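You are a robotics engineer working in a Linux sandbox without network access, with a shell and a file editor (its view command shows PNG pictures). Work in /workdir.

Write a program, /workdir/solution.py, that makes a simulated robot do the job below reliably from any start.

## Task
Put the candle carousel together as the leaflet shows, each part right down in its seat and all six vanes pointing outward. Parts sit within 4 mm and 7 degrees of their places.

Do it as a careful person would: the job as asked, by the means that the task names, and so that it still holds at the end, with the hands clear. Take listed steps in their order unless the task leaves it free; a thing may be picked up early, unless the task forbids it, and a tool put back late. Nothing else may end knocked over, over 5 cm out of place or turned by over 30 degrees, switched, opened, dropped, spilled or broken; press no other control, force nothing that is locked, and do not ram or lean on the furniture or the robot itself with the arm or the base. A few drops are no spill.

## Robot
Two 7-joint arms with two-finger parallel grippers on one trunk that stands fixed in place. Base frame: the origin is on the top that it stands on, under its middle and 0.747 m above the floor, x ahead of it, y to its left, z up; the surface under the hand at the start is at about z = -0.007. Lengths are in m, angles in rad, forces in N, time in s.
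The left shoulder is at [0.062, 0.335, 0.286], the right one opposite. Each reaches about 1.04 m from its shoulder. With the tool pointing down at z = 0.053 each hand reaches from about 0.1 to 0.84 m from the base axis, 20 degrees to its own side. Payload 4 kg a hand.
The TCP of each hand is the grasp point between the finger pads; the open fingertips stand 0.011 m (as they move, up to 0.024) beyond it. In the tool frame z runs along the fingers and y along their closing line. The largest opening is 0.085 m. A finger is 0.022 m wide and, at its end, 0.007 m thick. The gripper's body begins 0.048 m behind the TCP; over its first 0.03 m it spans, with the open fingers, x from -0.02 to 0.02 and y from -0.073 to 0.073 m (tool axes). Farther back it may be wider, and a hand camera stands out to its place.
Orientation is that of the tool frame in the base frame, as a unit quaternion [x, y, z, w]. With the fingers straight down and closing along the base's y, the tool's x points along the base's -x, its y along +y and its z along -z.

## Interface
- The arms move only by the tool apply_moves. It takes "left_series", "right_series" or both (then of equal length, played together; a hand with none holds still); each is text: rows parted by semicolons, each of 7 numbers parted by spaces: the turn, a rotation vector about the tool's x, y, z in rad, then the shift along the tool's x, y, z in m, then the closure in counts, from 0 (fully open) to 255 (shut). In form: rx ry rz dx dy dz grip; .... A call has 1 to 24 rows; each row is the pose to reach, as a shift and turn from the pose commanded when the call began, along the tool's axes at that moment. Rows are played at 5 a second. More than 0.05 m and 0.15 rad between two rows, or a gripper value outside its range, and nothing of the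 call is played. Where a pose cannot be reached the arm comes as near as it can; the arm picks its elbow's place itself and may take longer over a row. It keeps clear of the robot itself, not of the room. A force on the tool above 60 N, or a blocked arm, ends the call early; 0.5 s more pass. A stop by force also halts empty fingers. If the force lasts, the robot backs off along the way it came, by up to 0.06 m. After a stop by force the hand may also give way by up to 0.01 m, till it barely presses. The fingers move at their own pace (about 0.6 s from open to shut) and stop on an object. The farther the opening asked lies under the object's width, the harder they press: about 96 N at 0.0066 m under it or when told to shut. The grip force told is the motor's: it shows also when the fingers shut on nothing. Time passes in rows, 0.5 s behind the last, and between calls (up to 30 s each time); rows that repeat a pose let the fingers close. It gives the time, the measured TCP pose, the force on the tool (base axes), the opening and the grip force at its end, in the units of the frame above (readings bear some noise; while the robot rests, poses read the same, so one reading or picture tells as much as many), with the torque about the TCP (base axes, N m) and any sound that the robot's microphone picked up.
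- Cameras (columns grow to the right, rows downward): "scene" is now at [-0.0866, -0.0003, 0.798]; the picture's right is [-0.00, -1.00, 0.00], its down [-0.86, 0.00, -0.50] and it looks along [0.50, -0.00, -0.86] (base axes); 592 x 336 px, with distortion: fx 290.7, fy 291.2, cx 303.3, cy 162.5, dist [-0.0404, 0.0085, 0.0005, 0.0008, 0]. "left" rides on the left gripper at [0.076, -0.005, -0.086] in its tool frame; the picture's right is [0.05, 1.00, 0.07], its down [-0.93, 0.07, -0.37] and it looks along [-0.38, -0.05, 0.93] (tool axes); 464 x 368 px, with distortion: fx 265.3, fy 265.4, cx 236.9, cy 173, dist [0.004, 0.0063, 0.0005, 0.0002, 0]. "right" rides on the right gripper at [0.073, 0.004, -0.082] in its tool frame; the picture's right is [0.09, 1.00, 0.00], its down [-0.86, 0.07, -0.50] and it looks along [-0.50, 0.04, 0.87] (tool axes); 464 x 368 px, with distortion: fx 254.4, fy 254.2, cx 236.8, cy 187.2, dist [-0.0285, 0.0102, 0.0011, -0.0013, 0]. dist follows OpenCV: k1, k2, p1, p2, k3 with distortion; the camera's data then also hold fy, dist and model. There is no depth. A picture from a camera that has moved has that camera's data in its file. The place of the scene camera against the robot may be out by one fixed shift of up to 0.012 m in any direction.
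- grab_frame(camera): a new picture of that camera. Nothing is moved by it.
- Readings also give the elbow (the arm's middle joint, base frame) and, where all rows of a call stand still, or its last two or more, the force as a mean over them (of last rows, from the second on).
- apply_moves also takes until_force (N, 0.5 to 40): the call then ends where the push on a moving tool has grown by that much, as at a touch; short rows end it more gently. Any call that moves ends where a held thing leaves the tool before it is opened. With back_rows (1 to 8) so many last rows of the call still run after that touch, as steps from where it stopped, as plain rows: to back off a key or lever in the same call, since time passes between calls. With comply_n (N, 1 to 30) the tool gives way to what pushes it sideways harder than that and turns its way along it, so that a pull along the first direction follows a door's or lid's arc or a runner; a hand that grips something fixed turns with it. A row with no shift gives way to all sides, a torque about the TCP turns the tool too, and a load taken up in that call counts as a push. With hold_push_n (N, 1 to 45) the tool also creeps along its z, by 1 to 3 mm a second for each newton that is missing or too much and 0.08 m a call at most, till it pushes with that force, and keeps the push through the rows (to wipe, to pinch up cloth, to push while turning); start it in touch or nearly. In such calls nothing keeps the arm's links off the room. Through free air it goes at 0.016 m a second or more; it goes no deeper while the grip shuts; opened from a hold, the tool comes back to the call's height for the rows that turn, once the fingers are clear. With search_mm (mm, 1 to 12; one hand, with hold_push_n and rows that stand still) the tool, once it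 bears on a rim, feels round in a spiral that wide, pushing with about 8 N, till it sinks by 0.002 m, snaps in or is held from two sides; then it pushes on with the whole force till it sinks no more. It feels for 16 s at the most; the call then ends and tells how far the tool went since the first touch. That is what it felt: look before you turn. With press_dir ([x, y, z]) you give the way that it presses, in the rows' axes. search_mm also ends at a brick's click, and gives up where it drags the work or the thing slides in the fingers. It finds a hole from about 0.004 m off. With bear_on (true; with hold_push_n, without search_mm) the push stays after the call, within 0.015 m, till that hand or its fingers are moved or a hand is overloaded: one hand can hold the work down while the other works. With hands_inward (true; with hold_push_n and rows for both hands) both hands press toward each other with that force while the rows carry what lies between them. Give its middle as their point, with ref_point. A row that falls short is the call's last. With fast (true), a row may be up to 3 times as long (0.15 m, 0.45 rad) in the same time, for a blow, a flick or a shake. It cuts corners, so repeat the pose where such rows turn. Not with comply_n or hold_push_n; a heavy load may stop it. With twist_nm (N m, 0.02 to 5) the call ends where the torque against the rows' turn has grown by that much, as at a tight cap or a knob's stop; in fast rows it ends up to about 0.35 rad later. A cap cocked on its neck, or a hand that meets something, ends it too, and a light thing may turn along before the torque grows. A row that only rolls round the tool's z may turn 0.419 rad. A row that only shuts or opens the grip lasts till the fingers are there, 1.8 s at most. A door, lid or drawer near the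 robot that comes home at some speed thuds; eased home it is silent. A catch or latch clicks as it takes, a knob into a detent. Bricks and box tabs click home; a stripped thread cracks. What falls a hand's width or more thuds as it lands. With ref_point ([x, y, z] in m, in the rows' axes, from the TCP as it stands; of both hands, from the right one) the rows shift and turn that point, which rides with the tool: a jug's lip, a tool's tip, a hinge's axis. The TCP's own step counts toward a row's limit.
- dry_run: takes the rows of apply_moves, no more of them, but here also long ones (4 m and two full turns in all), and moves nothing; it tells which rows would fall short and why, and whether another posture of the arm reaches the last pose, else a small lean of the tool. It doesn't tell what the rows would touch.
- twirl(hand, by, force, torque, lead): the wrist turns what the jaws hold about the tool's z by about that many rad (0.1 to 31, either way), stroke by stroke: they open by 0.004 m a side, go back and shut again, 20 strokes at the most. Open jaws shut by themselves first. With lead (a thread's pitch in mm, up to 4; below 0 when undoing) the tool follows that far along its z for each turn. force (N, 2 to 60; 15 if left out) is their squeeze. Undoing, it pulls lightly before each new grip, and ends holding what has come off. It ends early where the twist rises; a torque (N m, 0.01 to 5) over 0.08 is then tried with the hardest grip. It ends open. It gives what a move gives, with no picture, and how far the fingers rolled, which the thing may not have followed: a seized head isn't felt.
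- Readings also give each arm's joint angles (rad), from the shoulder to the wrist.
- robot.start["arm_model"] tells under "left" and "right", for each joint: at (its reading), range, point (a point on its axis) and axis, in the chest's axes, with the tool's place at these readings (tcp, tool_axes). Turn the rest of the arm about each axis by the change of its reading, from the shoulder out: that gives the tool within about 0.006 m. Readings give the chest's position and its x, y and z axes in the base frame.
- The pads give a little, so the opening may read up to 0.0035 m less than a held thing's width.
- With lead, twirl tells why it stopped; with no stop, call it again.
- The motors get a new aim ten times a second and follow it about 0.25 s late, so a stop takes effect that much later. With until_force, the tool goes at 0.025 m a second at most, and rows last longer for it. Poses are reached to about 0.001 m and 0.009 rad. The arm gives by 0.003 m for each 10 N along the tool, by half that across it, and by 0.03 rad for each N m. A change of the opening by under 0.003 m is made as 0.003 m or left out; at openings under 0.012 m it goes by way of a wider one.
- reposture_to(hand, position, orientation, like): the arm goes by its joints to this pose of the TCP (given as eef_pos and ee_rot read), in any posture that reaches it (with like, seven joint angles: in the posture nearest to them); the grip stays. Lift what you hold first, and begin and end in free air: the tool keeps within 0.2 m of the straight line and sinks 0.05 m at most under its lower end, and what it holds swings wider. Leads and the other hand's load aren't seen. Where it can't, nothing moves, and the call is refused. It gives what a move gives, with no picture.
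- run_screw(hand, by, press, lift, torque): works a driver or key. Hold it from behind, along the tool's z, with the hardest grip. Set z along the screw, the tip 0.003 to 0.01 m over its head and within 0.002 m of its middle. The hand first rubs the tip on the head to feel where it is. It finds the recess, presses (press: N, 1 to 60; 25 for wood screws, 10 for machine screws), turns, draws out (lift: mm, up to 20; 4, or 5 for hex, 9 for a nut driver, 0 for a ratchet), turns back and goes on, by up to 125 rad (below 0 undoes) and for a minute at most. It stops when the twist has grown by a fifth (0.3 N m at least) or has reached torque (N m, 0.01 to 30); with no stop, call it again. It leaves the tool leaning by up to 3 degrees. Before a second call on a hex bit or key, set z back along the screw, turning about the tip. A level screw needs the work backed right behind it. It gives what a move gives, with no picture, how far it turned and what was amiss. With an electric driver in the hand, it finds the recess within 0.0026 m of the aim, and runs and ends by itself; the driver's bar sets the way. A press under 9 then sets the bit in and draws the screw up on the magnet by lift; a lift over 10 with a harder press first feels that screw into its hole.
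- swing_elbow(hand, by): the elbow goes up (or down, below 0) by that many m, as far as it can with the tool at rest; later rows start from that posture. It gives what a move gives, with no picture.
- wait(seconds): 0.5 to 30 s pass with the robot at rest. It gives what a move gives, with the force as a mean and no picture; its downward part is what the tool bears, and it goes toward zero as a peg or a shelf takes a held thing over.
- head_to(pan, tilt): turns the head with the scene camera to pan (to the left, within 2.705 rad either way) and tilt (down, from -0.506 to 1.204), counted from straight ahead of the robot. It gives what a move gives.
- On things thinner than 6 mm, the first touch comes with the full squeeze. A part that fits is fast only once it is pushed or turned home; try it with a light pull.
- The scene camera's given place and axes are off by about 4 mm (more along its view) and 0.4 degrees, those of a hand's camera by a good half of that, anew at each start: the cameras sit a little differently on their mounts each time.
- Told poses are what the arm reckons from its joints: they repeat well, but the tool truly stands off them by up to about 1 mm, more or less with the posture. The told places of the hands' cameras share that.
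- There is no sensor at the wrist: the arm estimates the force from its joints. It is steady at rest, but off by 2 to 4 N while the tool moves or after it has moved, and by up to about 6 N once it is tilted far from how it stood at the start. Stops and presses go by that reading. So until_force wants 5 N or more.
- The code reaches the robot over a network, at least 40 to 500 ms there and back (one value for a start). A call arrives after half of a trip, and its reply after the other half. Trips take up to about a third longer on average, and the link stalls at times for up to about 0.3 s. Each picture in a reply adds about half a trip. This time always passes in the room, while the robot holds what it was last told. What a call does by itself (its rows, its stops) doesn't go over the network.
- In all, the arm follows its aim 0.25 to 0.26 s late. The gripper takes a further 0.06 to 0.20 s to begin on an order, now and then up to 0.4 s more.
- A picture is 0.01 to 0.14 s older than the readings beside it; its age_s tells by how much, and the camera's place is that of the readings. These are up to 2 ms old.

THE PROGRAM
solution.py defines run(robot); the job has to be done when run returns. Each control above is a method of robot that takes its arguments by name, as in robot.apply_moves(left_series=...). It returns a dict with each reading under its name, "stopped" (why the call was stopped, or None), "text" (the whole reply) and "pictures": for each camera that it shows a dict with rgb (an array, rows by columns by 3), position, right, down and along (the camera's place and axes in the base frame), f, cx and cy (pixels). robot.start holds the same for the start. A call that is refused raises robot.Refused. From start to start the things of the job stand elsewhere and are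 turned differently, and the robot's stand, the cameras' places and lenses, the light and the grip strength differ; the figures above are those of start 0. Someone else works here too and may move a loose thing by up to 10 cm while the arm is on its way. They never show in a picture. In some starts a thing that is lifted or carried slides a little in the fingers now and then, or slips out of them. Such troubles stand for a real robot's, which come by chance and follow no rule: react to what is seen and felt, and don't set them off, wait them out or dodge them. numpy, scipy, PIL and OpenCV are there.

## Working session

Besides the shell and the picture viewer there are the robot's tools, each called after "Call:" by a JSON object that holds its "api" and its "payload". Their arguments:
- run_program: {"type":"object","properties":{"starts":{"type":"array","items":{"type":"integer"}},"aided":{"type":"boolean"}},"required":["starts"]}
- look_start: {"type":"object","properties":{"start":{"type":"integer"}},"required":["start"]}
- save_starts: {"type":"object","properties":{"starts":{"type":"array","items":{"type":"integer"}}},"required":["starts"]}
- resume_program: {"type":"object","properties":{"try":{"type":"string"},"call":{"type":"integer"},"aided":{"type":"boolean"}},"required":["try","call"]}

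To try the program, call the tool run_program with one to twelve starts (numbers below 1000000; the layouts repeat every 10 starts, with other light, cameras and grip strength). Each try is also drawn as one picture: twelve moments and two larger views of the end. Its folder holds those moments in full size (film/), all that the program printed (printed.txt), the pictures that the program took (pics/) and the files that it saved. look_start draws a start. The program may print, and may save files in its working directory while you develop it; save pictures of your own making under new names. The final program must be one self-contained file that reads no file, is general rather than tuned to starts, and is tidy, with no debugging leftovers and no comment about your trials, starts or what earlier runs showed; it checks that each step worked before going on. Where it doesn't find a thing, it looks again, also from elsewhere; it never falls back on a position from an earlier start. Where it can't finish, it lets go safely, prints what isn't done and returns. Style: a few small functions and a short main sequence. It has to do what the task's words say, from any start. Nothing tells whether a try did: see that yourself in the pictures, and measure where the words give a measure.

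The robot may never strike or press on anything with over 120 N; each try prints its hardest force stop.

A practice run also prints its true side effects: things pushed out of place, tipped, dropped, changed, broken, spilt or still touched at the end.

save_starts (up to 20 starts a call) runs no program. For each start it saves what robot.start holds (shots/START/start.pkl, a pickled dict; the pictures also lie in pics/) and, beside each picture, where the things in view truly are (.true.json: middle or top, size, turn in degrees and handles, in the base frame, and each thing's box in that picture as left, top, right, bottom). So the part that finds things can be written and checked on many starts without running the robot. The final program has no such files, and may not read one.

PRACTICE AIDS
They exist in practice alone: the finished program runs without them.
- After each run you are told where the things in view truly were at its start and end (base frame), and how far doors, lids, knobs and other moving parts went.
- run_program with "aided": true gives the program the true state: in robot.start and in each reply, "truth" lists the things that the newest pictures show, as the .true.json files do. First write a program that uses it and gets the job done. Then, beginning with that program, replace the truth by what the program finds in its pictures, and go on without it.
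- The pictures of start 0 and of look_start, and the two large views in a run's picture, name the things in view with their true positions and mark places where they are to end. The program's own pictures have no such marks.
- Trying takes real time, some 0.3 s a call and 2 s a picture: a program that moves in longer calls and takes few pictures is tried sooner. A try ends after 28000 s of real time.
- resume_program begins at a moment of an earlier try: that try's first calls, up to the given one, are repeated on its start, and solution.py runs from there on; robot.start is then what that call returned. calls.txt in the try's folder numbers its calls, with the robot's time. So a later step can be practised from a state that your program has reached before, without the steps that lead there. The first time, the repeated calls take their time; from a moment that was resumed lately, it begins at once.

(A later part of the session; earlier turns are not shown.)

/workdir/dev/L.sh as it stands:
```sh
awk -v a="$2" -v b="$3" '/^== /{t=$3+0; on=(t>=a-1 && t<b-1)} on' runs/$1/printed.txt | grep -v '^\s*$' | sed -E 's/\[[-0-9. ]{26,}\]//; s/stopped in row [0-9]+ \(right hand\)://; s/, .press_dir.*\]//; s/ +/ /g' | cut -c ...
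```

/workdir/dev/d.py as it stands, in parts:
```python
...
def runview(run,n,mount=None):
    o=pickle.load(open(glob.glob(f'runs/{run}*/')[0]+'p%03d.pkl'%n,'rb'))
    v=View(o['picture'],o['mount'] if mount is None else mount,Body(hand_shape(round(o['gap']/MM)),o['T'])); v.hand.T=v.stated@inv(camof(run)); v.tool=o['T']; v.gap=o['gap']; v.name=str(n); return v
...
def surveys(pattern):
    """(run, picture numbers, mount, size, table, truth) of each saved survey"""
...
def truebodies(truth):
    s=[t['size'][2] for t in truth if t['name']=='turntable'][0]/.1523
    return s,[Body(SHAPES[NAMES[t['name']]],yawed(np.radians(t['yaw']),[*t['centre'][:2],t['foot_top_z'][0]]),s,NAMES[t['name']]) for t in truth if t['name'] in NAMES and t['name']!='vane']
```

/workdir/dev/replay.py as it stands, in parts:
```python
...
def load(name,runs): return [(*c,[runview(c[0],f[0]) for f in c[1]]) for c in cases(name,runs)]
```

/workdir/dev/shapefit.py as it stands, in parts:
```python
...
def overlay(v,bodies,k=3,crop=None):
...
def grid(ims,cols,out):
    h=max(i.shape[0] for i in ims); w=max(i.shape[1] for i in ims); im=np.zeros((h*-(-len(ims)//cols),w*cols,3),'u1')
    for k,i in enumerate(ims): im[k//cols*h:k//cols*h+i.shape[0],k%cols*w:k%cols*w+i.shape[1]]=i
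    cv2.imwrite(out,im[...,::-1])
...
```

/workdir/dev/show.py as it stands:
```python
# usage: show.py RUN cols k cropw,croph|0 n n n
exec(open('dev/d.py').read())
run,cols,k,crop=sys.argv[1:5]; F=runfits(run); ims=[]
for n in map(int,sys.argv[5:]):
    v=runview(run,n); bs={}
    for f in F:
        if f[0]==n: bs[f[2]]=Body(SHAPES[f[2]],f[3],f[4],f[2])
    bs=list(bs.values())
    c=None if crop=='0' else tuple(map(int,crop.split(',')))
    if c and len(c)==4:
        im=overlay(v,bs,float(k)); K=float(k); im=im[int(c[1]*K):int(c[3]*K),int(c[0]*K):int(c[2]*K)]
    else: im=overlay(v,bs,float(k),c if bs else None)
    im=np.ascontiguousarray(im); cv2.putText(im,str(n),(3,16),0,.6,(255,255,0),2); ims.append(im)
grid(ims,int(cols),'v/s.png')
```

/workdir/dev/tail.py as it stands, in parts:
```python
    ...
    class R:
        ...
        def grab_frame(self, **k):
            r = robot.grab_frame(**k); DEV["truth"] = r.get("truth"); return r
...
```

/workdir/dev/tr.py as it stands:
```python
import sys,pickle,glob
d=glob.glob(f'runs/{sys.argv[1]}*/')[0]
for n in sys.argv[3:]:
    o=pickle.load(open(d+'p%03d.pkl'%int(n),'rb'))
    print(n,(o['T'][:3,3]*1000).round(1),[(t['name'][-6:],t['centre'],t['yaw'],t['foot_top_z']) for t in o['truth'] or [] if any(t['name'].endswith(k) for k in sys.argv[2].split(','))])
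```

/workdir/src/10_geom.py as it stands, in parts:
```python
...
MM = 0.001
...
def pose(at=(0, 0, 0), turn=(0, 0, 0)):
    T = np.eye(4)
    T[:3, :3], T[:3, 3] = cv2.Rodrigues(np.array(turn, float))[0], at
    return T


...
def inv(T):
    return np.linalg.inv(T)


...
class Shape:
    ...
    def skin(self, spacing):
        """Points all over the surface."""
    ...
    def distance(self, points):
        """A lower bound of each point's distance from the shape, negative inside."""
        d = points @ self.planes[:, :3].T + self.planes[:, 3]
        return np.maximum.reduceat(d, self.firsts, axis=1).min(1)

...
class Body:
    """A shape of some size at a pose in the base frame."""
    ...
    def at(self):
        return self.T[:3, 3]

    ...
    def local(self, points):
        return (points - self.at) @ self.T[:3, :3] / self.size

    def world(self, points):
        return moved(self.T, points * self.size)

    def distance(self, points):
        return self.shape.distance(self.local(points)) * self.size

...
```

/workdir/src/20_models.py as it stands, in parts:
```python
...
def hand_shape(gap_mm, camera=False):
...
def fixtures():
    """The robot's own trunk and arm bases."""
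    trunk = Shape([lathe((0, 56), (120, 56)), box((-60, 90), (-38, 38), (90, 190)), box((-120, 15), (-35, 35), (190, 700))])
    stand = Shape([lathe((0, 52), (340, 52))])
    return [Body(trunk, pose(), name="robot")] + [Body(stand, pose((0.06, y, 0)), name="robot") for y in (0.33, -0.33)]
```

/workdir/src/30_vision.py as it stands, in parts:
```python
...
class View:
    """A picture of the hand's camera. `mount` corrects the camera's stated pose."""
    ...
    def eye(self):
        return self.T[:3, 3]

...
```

```bash
cd /workdir && export OMP_NUM_THREADS=1 OPENBLAS_NUM_THREADS=1; bash dev/L.sh 017_start103 0 345 150 | grep -v " mv " | head -90; cat dev/scene.py
```

```text
== turntable 0.0
found base [388. -77. -3.][0.75 0.26]0
calibrated 1.03 [383.44 -80.89 -2.39]
found leaflet [ 436. -425. 1.][0.49 0.64]0
found turntable [ 97. -104. -3.][0.78 0.65]0
found vane [ 536. -329. 22.][0.8 0.61]3 [ 697. -175. 22.][0.71 0.72]3 [ 657. -213. 22.][0.69 0.69]3 [ 576. -290. 22.][0.7 0.68]3 [ 616. -252. 22.][0.6
found rack [ 661. -233. -2.][0.67 0.41]0
found beam [574. 1. -3.][0.78 0.74]0 [550. 5. 20.][0.51 0.27]90
found hub [ 585. -160. -3.][0.75 0.79]0
found candle [259. 132. -3.][0.63 0.76]0 [330. 102. -3.][0.59 0.74]0 [320. 143. -3.][0.59 0.72]0 [279. 244. -3.][0.58 0.69]0
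found post [415. 104. -3.][0.65 0.49]0 [228. 67. -3.][0.63 0.47]0
found fir [237. 193. -3.][0.6 0.38]0
found snowman [143. 45. -2.][0.64 0.59]0
 plan [2.4]
 p12 approach turntable q 0.65 0.71 [-0.4 -0.1 0.4] [ 0. -0. -2.7]
 p13 approach turntable q 0.67 0.55 [ 0. -0.3 0.3] [ 0. -0. -2.6]
 gap 0.0115 0.0118 Hold(point=(0, 0, 112), width=11.5, reach=16, slack=28, yaw=0, roll=0)
 p14 gripped turntable q 0.00 0.00 [-0.3 -0. 0.1] [-0. -0. -0.1]
 p15 in hand turntable q 0.82 0.82
 p15 carrier base q 0.67 0.67 [ 0.3 -0.1 -0. ] [-0. 0. 0.]
 p16 in hand turntable q 0.93 0.93
 p16 carrier base q 0.00 0.00 [0. 0. 0.] [ 0. -0. -0.]
turntable: the base is not where it was seen
== turntable 147.1
 p17 in hand turntable q 0.85 0.85
 p18 in hand turntable q 0.86 0.86
 p19 in hand turntable q 0.76 0.76
 p20 in hand turntable q 0.86 0.86
 p21 in hand turntable q 0.82 0.82
 p22 in hand turntable q 0.85 0.85
 p23 in hand turntable q 0.91 0.91
 p23 carrier base q 0.58 0.58 [ 0.1 0.4 -0.5] [-0. -0. -0.1]
found leaflet [ 488. -413. -3.][0.47 0.06]0
found vane [ 657. -213. 22.][0.6 0.69]3 [ 577. -290. 22.][0.6 0.65]3 [ 697. -175. 22.][0.52 0.48]3 [ 618. -256. 20.][0.56 0.29]27 [ 737. -137. 22.][0.
found rack [ 642. -252. -3.][0.57 0.38]0
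found beam [574. 1. -3.][0.7 0.69]0 [551. 4. 20.][0.53 0.28]90
found hub [ 585. -160. -3.][0.61 0.67]0
found candle [330. 102. -4.][0.58 0.72]0 [320. 143. -3.][0.49 0.72]0 [259. 132. -3.][0.38 0.47]0 [280. 244. -2.][0.27 0.5 ]0
found post [415. 105. -4.][0.55 0.51]0 [227. 67. -3.][0.47 0.41]0
found fir [238. 194. -3.][0.48 0.37]0
found snowman [143. 46. -4.][0.51 0.51]0
 p24 in hand turntable q 0.81 0.81
 p24 carrier base q 0.71 0.71 [-0. -0.3 0.1] [-0. -0. 0.1]
 p25 in hand turntable q 0.94 0.94
 p25 carrier base q 0.00 0.00 [0. 0. 0.] [ 0. -0. -0.]
turntable: the base is not where it was seen
== turntable 209.7
 p26 in hand turntable q 0.83 0.83
 p27 in hand turntable q 0.87 0.87
 p28 in hand turntable q 0.76 0.76
 p29 in hand turntable q 0.86 0.86
 p30 in hand turntable q 0.74 0.74
 p31 in hand turntable q 0.86 0.86
 p32 in hand turntable q 0.91 0.91
 p32 carrier base q 0.56 0.56 [ 0. 0.2 -0.1] [-0. -0. -0.]
found leaflet
found vane
found rack [ 573. -292. -3.][0.44 0.27]0
found beam [574. 1. -3.][0.65 0.67]0
found hub [ 585. -160. -3.][0.62 0.65]0
found candle [258. 132. -3.][0.57 0.76]0 [330. 102. -4.][0.58 0.72]0 [320. 143. -3.][0.56 0.67]0 [279. 245. -3.][0.53 0.63]0
found post [415. 104. -3.][0.63 0.51]0 [229. 67. -3.][0.45 0.55]0
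found fir [237. 193. -3.][0.52 0.34]0
found snowman [144. 46. -3.][0.57 0.4 ]0
 p33 in hand turntable q 0.82 0.82
 p33 carrier base q 0.72 0.72 [-0. -0.5 0.2] [ 0. 0. -0.]
 p34 in hand turntable q 0.90 0.90
 p34 carrier base q 0.01 0.00 [ 6.9 -0.1 -0. ] [-0. 0. 7.2]
turntable: the base is not where it was seen
== turntable 268.2
 p35 in hand turntable q 0.65 0.75 SLIDE [-3.2 4.4 -1.4]
 p36 in hand turntable q 0.71 0.81 SLIDE [-3. 6.2 -0.8]
 p37 in hand turntable q 0.63 0.73 SLIDE [-2.8 5.4 -0.8]
 p38 in hand turntable q 0.69 0.76 SLIDE [-2.8 5.4 -0.8]
 p39 in hand turntable q 0.66 0.73 SLIDE [-4.4 2.2 -2.4]
 p40 in hand turntable q 0.72 0.81 SLIDE [-2.4 6.6 -0.4]
 p41 in hand turntable q 0.66 0.77 SLIDE [-4. 2. -2.2]
 p41 carrier base q 0.56 0.56 [0.2 0.4 0. ] [ 0. -0. 0.]
found leaflet [ 418. -416. -13.][0.72 0.18]0 [ 486. -444. -5.][0.39 0.23]0
found vane [ 536. -328. 22.][0.6 0.63]3 [ 617. -251. 21.][0.53 0.54]3 [ 578. -293. 19.][0.58 0.25]27
found rack [ 637. -256. -2.][0.55 0.33]0
found beam [574. 1. -3.][0.72 0.69]0
found hub [ 585. -160. -3.][0.74 0.81]0
found candle [330. 102. -3.][0.55 0.65]0 [320. 143. -3.][0.47 0.71]0 [259. 132. -2.][0.44 0.57]0 [280. 244. -3.][0.29 0.41]0
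found post [415. 105. -4.][0.62 0.51]0 [228. 67. -3.][0.53 0.42]0
found fir [237. 193. -3.][0.64 0.4 ]0
found snowman [143. 45. -4.][0.53 0.57]0
 p42 in hand turntable q 0.66 0.77 SLIDE [-1. 5.6 -1.4]
 p42 carrier base q 0.72 0.72 [-0.2 -0.2 -0.1] [ 0. -0. 0.]
 p43 in hand turntable q 0.71 0.79 SLIDE [ 2.8 4.8 -2. ]
exec(open('dev/d.py').read())
import io
def scene_of(pat,k=0):
    fn=f'/tmp/scene_{pat}_{k}.pkl'
    if not os.path.exists(fn):
        S=surveys(pat); size,B=truebodies(S[0][3]); run,ns,m,truth=S[k]
        V=[runview(run,n,m.copy()) for n in ns]; base=[b for b in B if b.name=='base'][0]; spots=table_spots(V,base.at[2]); known=fixtures()+[base]
        with contextlib.redirect_stdout(io.StringIO()):
            for n,kd in list(KINDS.items())[2:]: known+=find(n,1.0 if n=='leaflet' else size,spots,V,known,kd.count)
        run,ns,m,_=S[-1]
        pickle.dump(([(b.name,b.T,b.size) for b in known[3:]],free_spot([runview(run,n,m.copy()) for n in ns],base.at[2])),open(fn,'wb'))
    L,spot=pickle.load(open(fn,'rb')); s=Scene(); s.things+=[Body(SHAPES[n],T,z,n) for n,T,z in L]; b=s.named('base')[0]; s.size,s.table,s.spot=b.size,b.at[2],spot
    return s
def assemble(s,upto):
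    for n in s.undone():
        if n==upto: break
        s.things=[b for b in s.things if b.name!=n or b in s.seated]
        i=s.free_seats(n)[0]; b=Body(SHAPES[n],s.seat_pose(n,i),s.size,n); s.things.append(b); s.seated[b]=i
def show(p):
    if not p.part: return 'none'
    T=p.part.T@p.tool
    return f'{p.cost:.1f} x{p.hold.point[0]} yaw{p.hold.yaw} roll{p.hold.roll:.0f} pitch{np.degrees(np.arcsin(p.tool[0,2])):.0f} tilt{np.degrees(np.arccos(-T[2,2])):.0f} goal{p.goal}'
def both(s,b):
    n=b.name; t0=time.time(); H=HOLDS[n]+ROUGH_HOLDS.get(n,[]); o=s.besides(b)
    p=best_plan(b,HOLDS[n],[s.seat_pose(n,i) for i in s.free_seats(n)],o,s.table,[]); t1=time.time(); L=layings(b,s.spot,LAYINGS.get(n,[-UP]))
    q=best_plan(b,H,L,o,s.table,[]); x=''
    if not q.part and not p.part:
        A=layings(b,s.spot,[-b.T[2,:3]]); c=np.array([best_plan(b.posed(T),H,L,o,s.table,[]).cost for T in A]); x=f'{c.round()}'
        if (c<25).any(): x+=show(best_plan(b,H,A[c<25],o,s.table,[]))
    print('  ',n,(b.at/MM).round(),f'{np.degrees(np.arccos(b.T[2,2])):.0f}','| direct',show(p),'| lay',show(q),x,f'{time.time()-t0:.0f}s',flush=True)
    return p,q
```

```bash
cd /workdir && cat > dev/qs.py <<'E'
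import sys,glob,re,collections,numpy as np
S=collections.defaultdict(list)
for pat in sys.argv[1:]:
  for d in sorted(glob.glob(f'runs/{pat}*/')):
    for l in open(d+'printed.txt'):
        m=re.match(r'  p(\d+) (approach|carrier|seated) (\w+) q (\S+) (\S+)',l)
        if m: S[m[2],m[3]].append((float(m[4]),float(m[5]),d[5:-1].replace('_start',':')+'p'+m[1]))
for k,v in sorted(S.items()):
    v.sort(); print(k,len(v),'med %.2f'%v[len(v)//2][0],*[f'{a}/{b}@{c}' for a,b,c in v[:7]])
E
python dev/qs.py 016 017_start10 017_start115
```

```text
('approach', 'beam') 28 med 0.85 0.66/0.74@017:101p75 0.66/0.76@017:109p75 0.67/0.76@017:109p76 0.7/0.71@017:102p76 0.7/0.73@017:102p75 0.71/0.7@017:101p76 0.72/0.75@017:108p82
('approach', 'candle') 120 med 0.66 0.52/0.47@017:102p54 0.53/0.34@017:109p40 0.53/0.6@017:107p55 0.54/0.45@017:107p47 0.54/0.46@017:109p34 0.54/0.49@017:102p40 0.54/0.55@016:55p66
('approach', 'fir') 33 med 0.27 0.13/0.55@017:101p19 0.2/0.54@017:109p19 0.21/0.56@017:103p46 0.21/0.67@016:74p19 0.22/0.56@017:102p19 0.22/0.61@017:115p19 0.22/0.64@017:103p47
('approach', 'hub') 28 med 0.77 0.62/0.68@017:109p83 0.62/0.72@017:109p84 0.63/0.59@017:101p83 0.65/0.69@017:102p83 0.67/0.68@017:102p84 0.68/0.56@017:101p84 0.71/0.69@017:108p90
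('approach', 'post') 60 med 0.42 0.28/0.61@017:100p61 0.34/0.67@017:103p88 0.36/0.64@017:115p78 0.36/0.72@016:74p77 0.37/0.67@017:115p61 0.37/0.69@017:115p62 0.37/0.73@017:103p89
('approach', 'snowman') 34 med 0.51 0.37/0.66@017:109p27 0.39/0.52@017:101p27 0.4/0.48@017:115p27 0.41/0.46@017:107p27 0.45/0.5@017:109p26 0.45/0.57@016:54p27 0.46/0.54@016:55p45
('approach', 'turntable') 30 med 0.63 0.55/0.75@017:102p13 0.56/0.74@017:109p13 0.56/0.76@017:109p12 0.57/0.76@017:102p12 0.6/0.7@017:108p13 0.6/0.71@017:115p13 0.6/0.75@017:115p12
('approach', 'vane') 186 med 0.64 0.3/0.27@017:103p132 0.34/0.69@017:103p131 0.39/-0.12@016:54p177 0.44/0.58@017:109p90 0.46/0.58@017:109p118 0.46/0.64@017:109p98 0.47/0.64@017:109p111
('carrier', 'base') 521 med 0.57 0.0/0.0@017:103p16 0.0/0.0@017:103p25 0.01/0.0@017:103p34 0.33/0.33@017:102p128 0.37/0.37@017:102p114 0.37/0.37@017:109p100 0.38/0.38@017:109p121
('carrier', 'beam') 28 med 0.67 0.52/0.52@017:104p97 0.57/0.57@017:104p96 0.58/0.58@017:109p88 0.63/0.63@017:102p87 0.63/0.63@017:109p87 0.65/0.65@017:102p88 0.65/0.65@017:105p88
('carrier', 'hub') 170 med 0.63 0.38/0.38@017:102p122 0.39/0.39@017:107p129 0.4/0.4@017:102p115 0.41/0.41@017:102p116 0.42/0.42@017:102p123 0.42/0.42@017:109p115 0.43/0.43@017:109p129
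('carrier', 'turntable') 60 med 0.72 0.49/0.49@017:106p39 0.53/0.53@017:102p31 0.53/0.53@017:106p38 0.55/0.55@017:102p30 0.58/0.58@017:108p37 0.6/0.6@017:104p23 0.62/0.62@017:100p31
('seated', 'beam') 14 med 0.67 0.56/0.56@017:101p81 0.56/0.56@017:109p81 0.59/0.59@016:74p90 0.61/0.61@017:108p88 0.62/0.62@017:100p81 0.63/0.63@017:102p81 0.65/0.65@016:54p81
('seated', 'candle') 60 med 0.54 0.34/0.34@017:109p39 0.34/0.34@017:109p46 0.37/0.37@017:109p60 0.39/0.39@016:64p46 0.39/0.39@017:108p53 0.42/0.42@017:102p46 0.43/0.37@017:107p53
('seated', 'fir') 15 med 0.34 0.26/0.26@017:109p25 0.3/0.3@016:74p25 0.3/0.3@017:108p32 0.31/0.31@017:101p25 0.31/0.31@017:115p25 0.33/0.33@017:106p33 0.34/0.34@016:54p25
('seated', 'hub') 14 med 0.74 0.55/0.55@017:109p89 0.62/0.62@017:101p89 0.62/0.62@017:108p96 0.67/0.67@017:104p98 0.68/0.68@017:102p89 0.72/0.72@017:100p89 0.73/0.73@017:106p97
('seated', 'post') 33 med 0.30 0.08/0.04@017:115p69 0.08/0.08@017:115p68 0.1/0.1@017:115p67 0.13/0.13@017:115p70 0.2/0.2@017:115p84 0.21/0.21@017:109p67 0.23/0.23@017:101p67
('seated', 'snowman') 15 med 0.53 0.38/0.38@017:102p32 0.38/0.38@017:109p32 0.44/0.44@017:108p39 0.5/0.5@017:101p32 0.51/0.51@016:55p50 0.52/0.52@017:107p32 0.52/0.52@017:115p32
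('seated', 'turntable') 15 med 0.62 0.52/0.52@017:102p18 0.54/0.54@017:109p18 0.58/0.58@017:104p18 0.59/0.59@017:100p18 0.6/0.6@017:101p18 0.6/0.6@017:115p18 0.62/0.62@016:55p18
('seated', 'vane') 84 med 0.54 0.32/0.32@017:109p131 0.38/0.38@017:109p110 0.38/0.38@017:109p117 0.39/0.39@017:108p117 0.4/0.4@017:101p110 0.4/0.4@017:101p117 0.4/0.4@017:109p103
```

```bash
cd /workdir && cat > /tmp/a.py <<'E'
import sys,glob,re,collections,numpy as np
S=collections.defaultdict(list)
for d in sorted(glob.glob(f'runs/01[0-7]*/')):
    for l in open(d+'printed.txt'):
        m=re.match(r'  p(\d+) (approach) (\w+) q (\S+) (\S+)',l)
        if m: S[m[3]].append((round(float(m[5])*float(m[4])**.5,2),float(m[4]),float(m[5]),d[5:-1].replace('_start',':')+'p'+m[1]))
for k,v in sorted(S.items()):
    v.sort(); print(k,len(v),'med %.2f'%v[len(v)//2][0],*[f'{s}={a}/{b}@{c}' for s,a,b,c in v[:12 if k=='vane' else 7]])
E
python /tmp/a.py
```

```text
beam 79 med 0.67 -0.04=0.47/-0.06@010:46p98 0.49=0.81/0.54@017:107p76 0.55=0.9/0.58@010:46p106 0.56=0.83/0.62@017:107p75 0.59=0.7/0.71@017:102p76 0.59=0.71/0.7@017:101p76 0.59=0.85/0.64@011:53p86
candle 312 med 0.42 0.15=0.73/0.18@010:48p50 0.17=0.63/0.21@010:48p68 0.17=0.66/0.21@010:48p60 0.18=0.7/0.21@010:48p59 0.19=0.59/0.25@010:48p69 0.19=0.7/0.23@010:48p51 0.2=0.78/0.23@010:48p41
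fir 81 med 0.35 0.19=0.24/0.39@013:58p19 0.2=0.13/0.55@017:101p19 0.2=0.17/0.49@013:55p20 0.22=0.34/0.38@016:55p28 0.24=0.19/0.56@013:55p19 0.24=0.2/0.54@017:109p19 0.25=0.26/0.49@016:55p37
hub 76 med 0.58 0.45=0.8/0.5@017:106p91 0.46=0.68/0.56@017:101p84 0.47=0.63/0.59@017:101p83 0.48=0.8/0.54@010:48p105 0.48=0.8/0.54@017:106p92 0.51=0.75/0.59@011:52p94 0.51=0.78/0.58@013:1005p85
post 158 med 0.43 0.29=0.33/0.51@013:55p104 0.29=0.35/0.49@013:55p103 0.32=0.28/0.61@017:100p61 0.34=0.39/0.54@017:104p71 0.34=0.4/0.54@017:104p70 0.35=0.39/0.56@017:102p61 0.36=0.39/0.57@017:109p68
snowman 86 med 0.40 0.12=0.53/0.16@010:48p32 0.21=0.18/0.5@013:55p27 0.21=0.44/0.31@010:48p33 0.24=0.19/0.54@013:55p26 0.25=0.51/0.35@013:55p62 0.26=0.36/0.44@013:1005p28 0.26=0.41/0.41@011:51p29
turntable 82 med 0.58 -0.04=0.03/-0.23@010:41p13 0.26=0.15/0.66@013:55p12 0.42=0.64/0.52@010:43p14 0.45=0.55/0.61@013:55p13 0.45=0.62/0.57@011:53p13 0.45=0.67/0.55@017:103p13 0.46=0.65/0.57@010:43p13
vane 379 med 0.51 -0.07=0.39/-0.12@016:54p177 0.15=0.3/0.27@017:103p132 0.22=0.64/0.27@016:74p121 0.27=0.68/0.33@016:74p114 0.29=0.54/0.39@016:54p150 0.3=0.61/0.38@016:74p107 0.3=0.71/0.36@016:74p152 0.34=0.6/0.44@013:1025p99 0.35=0.58/0.46@017:108p97 0.36=0.54/0.49@017:108p105 0.37=0.52/0.52@017:108p111 0.37=0.63/0.47@017:108p98
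```

```bash
cd /workdir && for r in 017_start104 016_start74 016_start55; do grep -B7 "met something on their way down" runs/$r/printed.txt | sed -E 's/ +/ /g' | cut -c1-230; echo; done
```

```text
 p26 approach snowman q 0.57 0.55 [0.3 0.1 0.4] [-0. -0. 0.3]
 mv t=192 [282. 174. 225.] e [ 0.5 -0.1 -0.2] [-0.2 0. -0.1] F [-2.1, 1.2, 0.8] gap 85.1 [ 1. 0.4 -0. 1.8 -0.6 0.6 -2.1] swing 
 mv t=195 [281. 173. 93.] e [-0.3 -0.7 -0.5] [-0.2 0. -0.1] F [-1.6, -0.3, 2.3] gap 40.3 [ 0.8 0.7 -0.3 1.9 -0.8 0.2 -1.8] 

 p27 approach snowman q 0.48 0.45 [-0. -0. 0.2] [-0. -0. 1.1]
 mv t=199 [281. 174. 30.] e [-0.2 0.2 11.3] [-0.5 -0.2 0.1] F [-1.6, 1.5, 3.0] gap 40.3 [ 0.7 0.8 -0.4 1.9 -0.8 0. -1.7] {'until_force': 6} stopped in row 2 (right hand): the force on the tool changed by as much as was asked; the 
snowman: the fingers met something on their way down


 p26 approach snowman q 0.61 0.65 [-0.7 0.1 0.3] [-0. -0. 0.1]
 mv t=200 [281. 172. 226.] e [ 0.3 -0.2 0.4] [-0.1 -0.1 -0.2] F [-1.3, 0.5, -0.3] gap 85.2 [ 1. 0.4 -0. 1.8 -0.6 0.6 -2.1] swing 
 mv t=203 [281. 172. 95.] e [ 0. -0.2 -0.2] [-0.2 0.1 -0.2] F [-1.6, -0.7, 1.0] gap 40.4 [ 0.8 0.6 -0.3 1.9 -0.8 0.2 -1.8] 

 p27 approach snowman q 0.47 0.47 [ 0. 0.1 -0.2] [ 0. -0. 0.6]
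 mv t=208 [282. 173. 30.] e [ 0.9 -0.2 10.2] [-0.4 -0.1 -0.1] F [-0.8, 0.5, -0.4] gap 40.4 [ 0.7 0.8 -0.4 2. -0.8 -0. -1.7] {'until_force': 6} stopped in row 2 (right hand): the force on the tool changed by as much as was asked; t
snowman: the fingers met something on their way down


 p28 approach fir q 0.34 0.38 [ 0. -1.2 0. ] [ 0. -0. 0.1]
 mv t=231 [ 70. 88. 225.] e [ 0.1 -0.3 0.3] [-0.1 -0.1 0.3] F [1.4, -1.5, -2.4] gap 85.3 [ 1.2 1. -0.1 1.1 -0.5 2. 2.6] swing 
 mv t=234 [70. 88. 97.] e [ 0.2 -0.1 -0.4] [-0. -0. 0.3] F [-0.1, -1.3, -0.3] gap 42.8 [ 1.1 1.2 -0.1 1.1 -0.4 1.8 2.7] 

 p29 approach fir q 0.32 0.62 [-0.2 -0.6 0.5] [-0. 0. 0.4]
 mv t=238 [70. 88. 45.] e [ 0.3 0.4 29.4] [ 0. -0.3 0.2] F [0.2, -1.5, -0.1] gap 43.3 [ 1.1 1.2 -0.1 1.1 -0.4 1.7 2.7] {'until_force': 6} stopped in row 3 (right hand): the force on the tool changed by as much as was asked; the co
fir: the fingers met something on their way down
```

```bash
cd /workdir && export OMP_NUM_THREADS=1 OPENBLAS_NUM_THREADS=1; python dev/show.py 017_start104 2 1.5 0 26 27 && cp v/s.png v/s1.png; python dev/show.py 016_start55 2 1.5 0 28 29; python -c "
import cv2,numpy as np
cv2.imwrite('v/s.png',np.vstack([cv2.imread('v/s1.png'),cv2.imread('v/s.png')]))"; python dev/tr.py 017_start104 snowman,candle,post,beam 27 33; python dev/tr.py 016_start55 fir,snowman,candle,post,beam 29 35
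```

```text
27 [281.4 173.   93.2] [('nowman', [0.281, 0.182, 0.02], -28.0, [-0.008, 0.049]), ('d post', [0.332, 0.051, 0.056], 113.0, [-0.008, 0.12]), ('d post', [0.356, 0.101, 0.056], 126.0, [-0.008, 0.12]), ('s beam', [0.527, 0.083, -0.002], -36.0, [-0.008, 0.004]), ('candle', [0.431, 0.192, 0.026], 134.0, [-0.008, 0.059]), ('candle', [0.373, 0.134, 0.026], 110.0, [-0.008, 0.059]), ('candle', [0.314, 0.217, 0.026], 176.0, [-0.008, 0.059]), ('candle', [0.23, 0.202, 0.026], 158.0, [-0.008, 0.059])]
33 [227.4 112.5 367.5] [('nowman', [0.281, 0.182, 0.02], -28.0, [-0.008, 0.049]), ('d post', [0.332, 0.051, 0.056], 113.0, [-0.008, 0.12]), ('d post', [0.356, 0.101, 0.056], 126.0, [-0.008, 0.12]), ('s beam', [0.527, 0.083, -0.002], -36.0, [-0.008, 0.004]), ('candle', [0.431, 0.192, 0.026], 134.0, [-0.008, 0.059]), ('candle', [0.373, 0.134, 0.026], 110.0, [-0.008, 0.059]), ('candle', [0.314, 0.217, 0.026], 176.0, [-0.008, 0.059]), ('candle', [0.23, 0.202, 0.026], 158.0, [-0.008, 0.059])]
29 [70.2 87.8 97. ] [('oy fir', [0.059, 0.078, 0.022], 149.0, [-0.008, 0.053]), ('nowman', [0.129, 0.077, 0.021], 95.0, [-0.008, 0.05]), ('d post', [0.288, 0.035, 0.058], 159.0, [-0.008, 0.123]), ('d post', [0.207, 0.071, 0.058], 160.0, [-0.008, 0.123]), ('s beam', [0.432, -0.01, -0.002], -37.0, [-0.008, 0.004]), ('candle', [0.337, 0.062, 0.026], 162.0, [-0.008, 0.061]), ('candle', [0.263, 0.004, 0.026], 104.0, [-0.008, 0.061]), ('candle', [0.265, 0.067, 0.026], 173.0, [-0.008, 0.061]), ('candle', [0.254, 0.155, 0.026], 131.0, [-0.008, 0.061])]
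35 [190.6 160.  366.2] [('oy fir', [0.059, 0.078, 0.022], 149.0, [-0.008, 0.053]), ('nowman', [0.129, 0.077, 0.021], 95.0, [-0.008, 0.05]), ('d post', [0.288, 0.035, 0.058], 159.0, [-0.008, 0.123]), ('d post', [0.207, 0.071, 0.058], 160.0, [-0.008, 0.123]), ('s beam', [0.432, -0.01, -0.002], -37.0, [-0.008, 0.004]), ('candle', [0.337, 0.062, 0.026], 162.0, [-0.008, 0.061]), ('candle', [0.263, 0.004, 0.026], 104.0, [-0.008, 0.061]), ('candle', [0.265, 0.067, 0.026], 173.0, [-0.008, 0.061]), ('candle', [0.254, 0.155, 0.026], 131.0, [-0.008, 0.061])]
```

View /workdir/v/s.png

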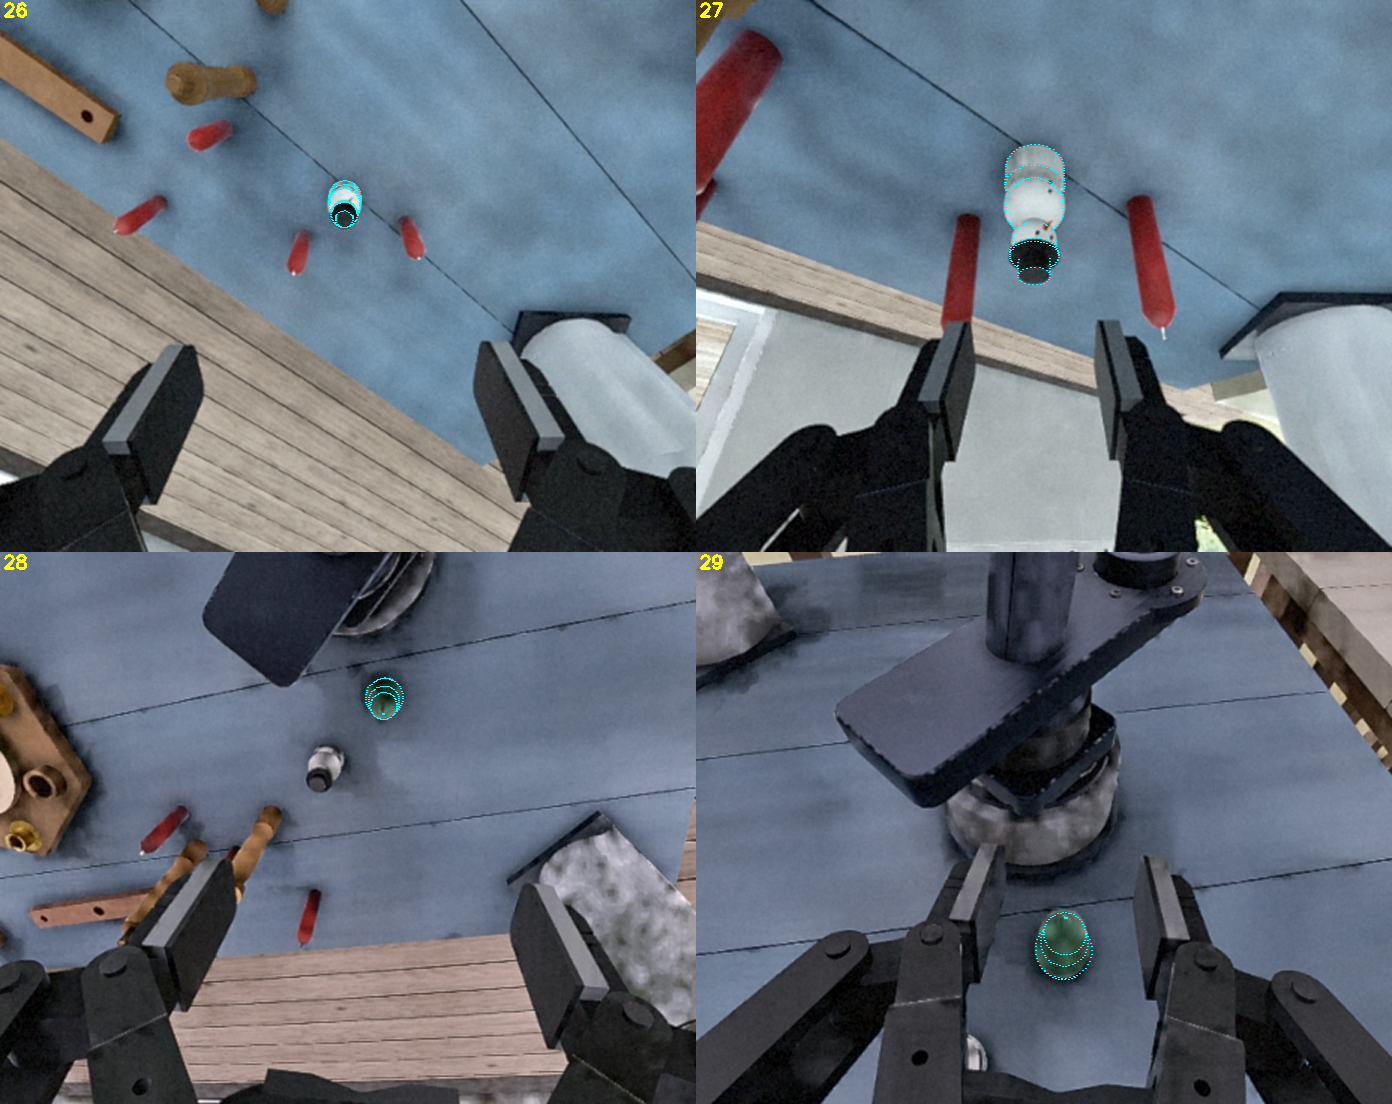

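```bash
cd /workdir && export OMP_NUM_THREADS=1 OPENBLAS_NUM_THREADS=1; cat > /tmp/a.py <<'E'
exec(open('dev/d.py').read())
np.set_printoptions(precision=1,suppress=True,linewidth=200)
ims=[]
for run,n,stop in (('017_start104',27,(281,174,30)),('016_start74',27,(282,173,30)),('016_start55',29,(70,88,45))):
    v=runview(run,n); o=pickle.load(open(glob.glob(f'runs/{run}*/')[0]+'p%03d.pkl'%n,'rb'))
    S=surveys(run); s,B=truebodies(S[0][3]); 
    T=v.tool.copy(); T[:3,3]=np.array(stop)*MM
    print(run,'tilt',np.degrees(np.arccos(-T[2,2])),'tool x',T[:3,0],'cam',(inv(v.tool)@v.stated)[:3,3]/MM)
    H=Body(hand_shape(40,camera=True),T)
    print(' lowest per solid',[round(H.world(s)[:,2].min()/MM) for s in H.shape.solids],'table',B[0].at[2]/MM)
    for b in B+fixtures():
        P=b.world(b.shape.skin(2*MM if b.name!='robot' else 6*MM)); d=H.distance(P)
        if d.min()<0.04: print('  ',b.name,b.at/MM,'%.1f'%(d.min()/MM),'at tool',H.local(P[d.argmin()])/MM)
ims=[overlay(runview('016_start55',n),fixtures(),1.5) for n in (28,29)]
grid(ims,2,'v/s.png')
E
python /tmp/a.py
```

```text
017_start104 tilt 29.822502977713818 tool x [ 0.  -0.9 -0.5] cam [ 79.1   3.  -85.1]
 lowest per solid [6, 6, 34, 34, 45, 45, 64, 94, 114, 79, 39] table -8.0
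   snowman [281. 182.  -8.] 7.0 at tool [  6.8 -13.   27.5]
   post [332.  51.  -8.] 10.8 at tool [  74.1  -35.8 -124.6]
   post [356. 101.  -8.] 13.6 at tool [  21.6  -72.4 -109.8]
   candle [373. 134.  -8.] 21.8 at tool [ 28.7 -83.7 -43.6]
   candle [314. 217.  -8.] 12.3 at tool [-23.2 -30.8  33.4]
   candle [230. 202.  -8.] 12.7 at tool [-31.8  45.8  -4.3]
016_start74 tilt 29.76678661115091 tool x [ 0.  -0.9 -0.5] cam [ 81.6   4.1 -82.5]
 lowest per solid [6, 6, 34, 34, 45, 45, 64, 94, 114, 80, 39] table -8.0
   snowman [281. 182.  -8.] 6.9 at tool [ 4.6 13.1 26.8]
   post [332.  51.  -8.] 9.5 at tool [  73.3  -34.5 -124.1]
   post [356. 101.  -8.] 13.1 at tool [ 21.1 -69.5 -98.2]
   candle [373. 134.  -8.] 21.0 at tool [ 27.9 -82.7 -43.2]
   candle [314. 217.  -8.] 12.8 at tool [-24.1 -29.9  33.9]
   candle [230. 202.  -8.] 13.7 at tool [-32.8  46.7  -3.7]
016_start55 tilt 60.001916601264575 tool x [-0.4 -0.3  0.9] cam [ 78.5  -2.8 -87.1]
 lowest per solid [24, 24, 36, 36, 49, 49, 56, 59, 34, 125, 133] table -8.0
   fir [59. 78. -8.] 7.7 at tool [-16.8 -12.3  25.3]
   snowman [129.  77.  -8.] 1.6 at tool [-21.1 -36.1 -29.2]
   post [207.  71.  -8.] 18.2 at tool [  -2.5  -87.5 -112. ]
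   candle [254. 155.  -8.] 34.5 at tool [ -94.2  -54.5 -155.4]
   robot [0. 0. 0.] 22.0 at tool [ 32.3 -28.4  43.1]
```

View /workdir/v/s.png

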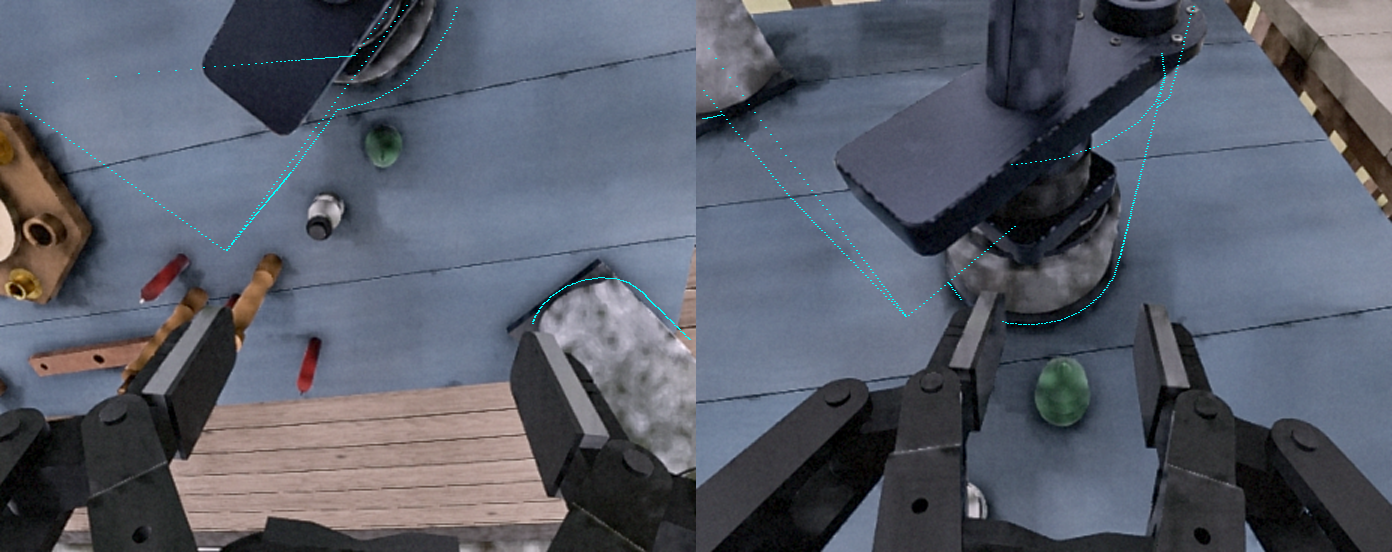

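```bash
cd /workdir && export OMP_NUM_THREADS=1 OPENBLAS_NUM_THREADS=1; ls runs/017_start104/film | head -20; cat > solution.py <<'E'
import pickle, numpy as np
from scipy.spatial.transform import Rotation as R
def run(robot):
    q=lambda m:R.from_matrix(m).as_quat().tolist()
    # left hand looks along -y at the right hand
    L=np.array([[0,0,1.],[-1,0,0],[0,-1,0]]).T
    L=L@R.from_rotvec([0,0.39,0]).as_matrix()
    robot.reposture_to(hand="left",position=[0.45,0.02,0.33],orientation=q(L))
    out=[]
    for k,a in enumerate((0,90,180,-90)):
        M=R.from_rotvec([0,0,np.radians(a)]).as_matrix()@np.diag([1,-1,-1.])
        try: r=robot.reposture_to(hand="right",position=[0.45,-0.22,0.29],orientation=q(M))
        except robot.Refused as e: print(e); continue
        p=robot.grab_frame(camera="left")["pictures"]["left"]
        out.append((dict(p),r["right_eef_pos"],r["right_ee_rot"]))
    pickle.dump(out,open("hand.pkl","wb"))
E
```

```text
00_0s.png
01_29s.png
02_104s.png
03_133s.png
04_168s.png
05_213s.png
06_309s.png
07_386s.png
08_479s.png
09_592s.png
10_815s.png
11_947s.png
```

Call:
{"api": "run_program", "payload": {"starts": [104], "aided": true}}

```text
start 104: the program crashed; ended at 0 s after 1 calls; force stops 0; side effects: none; picture: runs/021_start104/film.png
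truly, at the start (base frame, m): carousel base middle [0.449, -0.05, 0.013], turned 154.0 degrees; turntable middle [0.155, -0.133, 0.068], turned -155.0 degrees; toy fir middle [0.187, 0.209, 0.022], turned -134.0 degrees; toy snowman middle [0.281, 0.182, 0.02], turned -28.0 degrees; turned post middle [0.332, 0.051, 0.056], turned 113.0 degrees; turned post middle [0.356, 0.101, 0.056], turned 126.0 degrees; cross beam middle [0.527, 0.083, -0.002], turned -36.0 degrees; small candle middle [0.431, 0.192, 0.026], turned 134.0 degrees; small candle middle [0.373, 0.134, 0.026], turned 110.0 degrees; small candle middle [0.314, 0.217, 0.026], turned 176.0 degrees; small candle middle [0.23, 0.202, 0.026], turned 158.0 degrees; vane hub middle [0.661, -0.071, 0.004], turned -1.0 degrees; vane middle [0.879, -0.237, -0.001], turned -78.0 degrees; vane middle [0.735, -0.175, 0.014], turned -39.0 degrees; vane middle [0.701, -0.217, 0.014], turned -39.0 degrees; vane middle [0.667, -0.258, 0.014], turned -39.0 degrees
truly, at the end (base frame, m): carousel base middle [0.449, -0.05, 0.013], turned 154.0 degrees; turntable middle [0.155, -0.133, 0.068], turned -155.0 degrees; toy fir middle [0.187, 0.209, 0.022], turned -134.0 degrees; toy snowman middle [0.281, 0.182, 0.02], turned -28.0 degrees; turned post middle [0.332, 0.051, 0.056], turned 113.0 degrees; turned post middle [0.356, 0.101, 0.056], turned 126.0 degrees; cross beam middle [0.527, 0.083, -0.002], turned -36.0 degrees; small candle middle [0.431, 0.192, 0.026], turned 134.0 degrees; small candle middle [0.373, 0.134, 0.026], turned 110.0 degrees; small candle middle [0.314, 0.217, 0.026], turned 176.0 degrees; small candle middle [0.23, 0.202, 0.026], turned 158.0 degrees; vane hub middle [0.661, -0.071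, 0.004], turned -1.0 degrees; vane middle [0.879, -0.237, -0.001], turned -78.0 degrees; vane middle [0.735, -0.175, 0.014], turned -39.0 degrees; vane middle [0.701, -0.217, 0.014], turned -39.0 degrees; vane middle [0.667, -0.258, 0.014], turned -39.0 degrees
Traceback (most recent call last):
  File "solution.py", line 8, in run
    robot.reposture_to(hand="left",position=[0.45,0.02,0.33],orientation=q(L))
    ~~~~~~~~~~~~~~~~~~^^^^^^^^^^^^^^^^^^^^^^^^^^^^^^^^^^^^^^^^^^^^^^^^^^^^^^^^
Refused: it found no way there; nothing moved
```

```bash
cd /workdir && cat > solution.py <<'E'
import pickle, numpy as np
from scipy.spatial.transform import Rotation as R
def run(robot):
    q=lambda m:R.from_matrix(m).as_quat().tolist()
    start = R.from_quat(robot.start["left_ee_rot"])
    x, y, z = start.inv().apply(np.subtract((0.35, 0.55, 0.35), robot.start["left_eef_pos"]))
    robot.apply_moves(left_series=";".join(f"0 0 0 {x * k:.4f} {y * k:.4f} {z * k:.4f} 0" for k in np.linspace(0, 1, 20)))
    out=[]
    for k,a in enumerate((0,90,170,-90)):
        M=R.from_rotvec([np.radians(85),0,0]).as_matrix()@R.from_rotvec([0,0,np.radians(a+90)]).as_matrix()@np.diag([1,-1,-1.])
        try: r=robot.reposture_to(hand="right",position=[0.15,0.15,0.5],orientation=q(M))
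        except robot.Refused as e: print(e); continue
        p=robot.grab_frame(camera="scene")["pictures"]["scene"]
        out.append((dict(p),r["right_eef_pos"],r["right_ee_rot"]))
    pickle.dump(out,open("hand.pkl","wb"))
E
```

```text
(no output)
```

Call:
{"api": "run_program", "payload": {"starts": [104], "aided": true}}

```text
start 104: the program ran to its end; ended at 37 s after 9 calls; force stops 0; side effects: none; picture: runs/022_start104/film.png
truly, at the start (base frame, m): carousel base middle [0.449, -0.05, 0.013], turned 154.0 degrees; turntable middle [0.155, -0.133, 0.068], turned -155.0 degrees; toy fir middle [0.187, 0.209, 0.022], turned -134.0 degrees; toy snowman middle [0.281, 0.182, 0.02], turned -28.0 degrees; turned post middle [0.332, 0.051, 0.056], turned 113.0 degrees; turned post middle [0.356, 0.101, 0.056], turned 126.0 degrees; cross beam middle [0.527, 0.083, -0.002], turned -36.0 degrees; small candle middle [0.431, 0.192, 0.026], turned 134.0 degrees; small candle middle [0.373, 0.134, 0.026], turned 110.0 degrees; small candle middle [0.314, 0.217, 0.026], turned 176.0 degrees; small candle middle [0.23, 0.202, 0.026], turned 158.0 degrees; vane hub middle [0.661, -0.071, 0.004], turned -1.0 degrees; vane middle [0.879, -0.237, -0.001], turned -78.0 degrees; vane middle [0.735, -0.175, 0.014], turned -39.0 degrees; vane middle [0.701, -0.217, 0.014], turned -39.0 degrees; vane middle [0.667, -0.258, 0.014], turned -39.0 degrees
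truly, at the end (base frame, m): carousel base middle [0.449, -0.05, 0.013], turned 154.0 degrees; turntable middle [0.155, -0.133, 0.068], turned -155.0 degrees; toy fir middle [0.187, 0.209, 0.022], turned -134.0 degrees; toy snowman middle [0.281, 0.182, 0.02], turned -28.0 degrees; turned post middle [0.332, 0.051, 0.056], turned 113.0 degrees; turned post middle [0.356, 0.101, 0.056], turned 126.0 degrees; cross beam middle [0.527, 0.083, -0.002], turned -36.0 degrees; small candle middle [0.431, 0.192, 0.026], turned 134.0 degrees; small candle middle [0.373, 0.134, 0.026], turned 110.0 degrees; small candle middle [0.314, 0.217, 0.026], turned 176.0 degrees; small candle middle [0.23, 0.202, 0.026], turned 158.0 degrees; vane hub middle [0.661, -0.071, 0.004], turned -1.0 degrees; vane middle [0.879, -0.237, -0.001], turned -78.0 degrees; vane middle [0.735, -0.175, 0.014], turned -39.0 degrees; vane middle [0.701, -0.217, 0.014], turned -39.0 degrees; vane middle [0.667, -0.258, 0.014], turned -39.0 degrees
```

```bash
cd /workdir && export OMP_NUM_THREADS=1 OPENBLAS_NUM_THREADS=1; cat > /tmp/h.py <<'E'
exec(open('dev/d.py').read())
ims=[]
for p,at,q in pickle.load(open('runs/022_start104/hand.pkl','rb')):
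    T=pose(at,Rotation.from_quat(q).as_rotvec())
    v=View(p,np.eye(4),Body(hand_shape(85),pose((5,5,5))))
    v.rgb=np.uint8(255*(v.rgb/255)**0.55)
    im=overlay(v,[Body(hand_shape(85,camera=True),T)],2.5)
    ims.append(im[100:660,400:1150])
grid(ims,2,'v/s.png')
E
python /tmp/h.py
```

```text
(no output)
```

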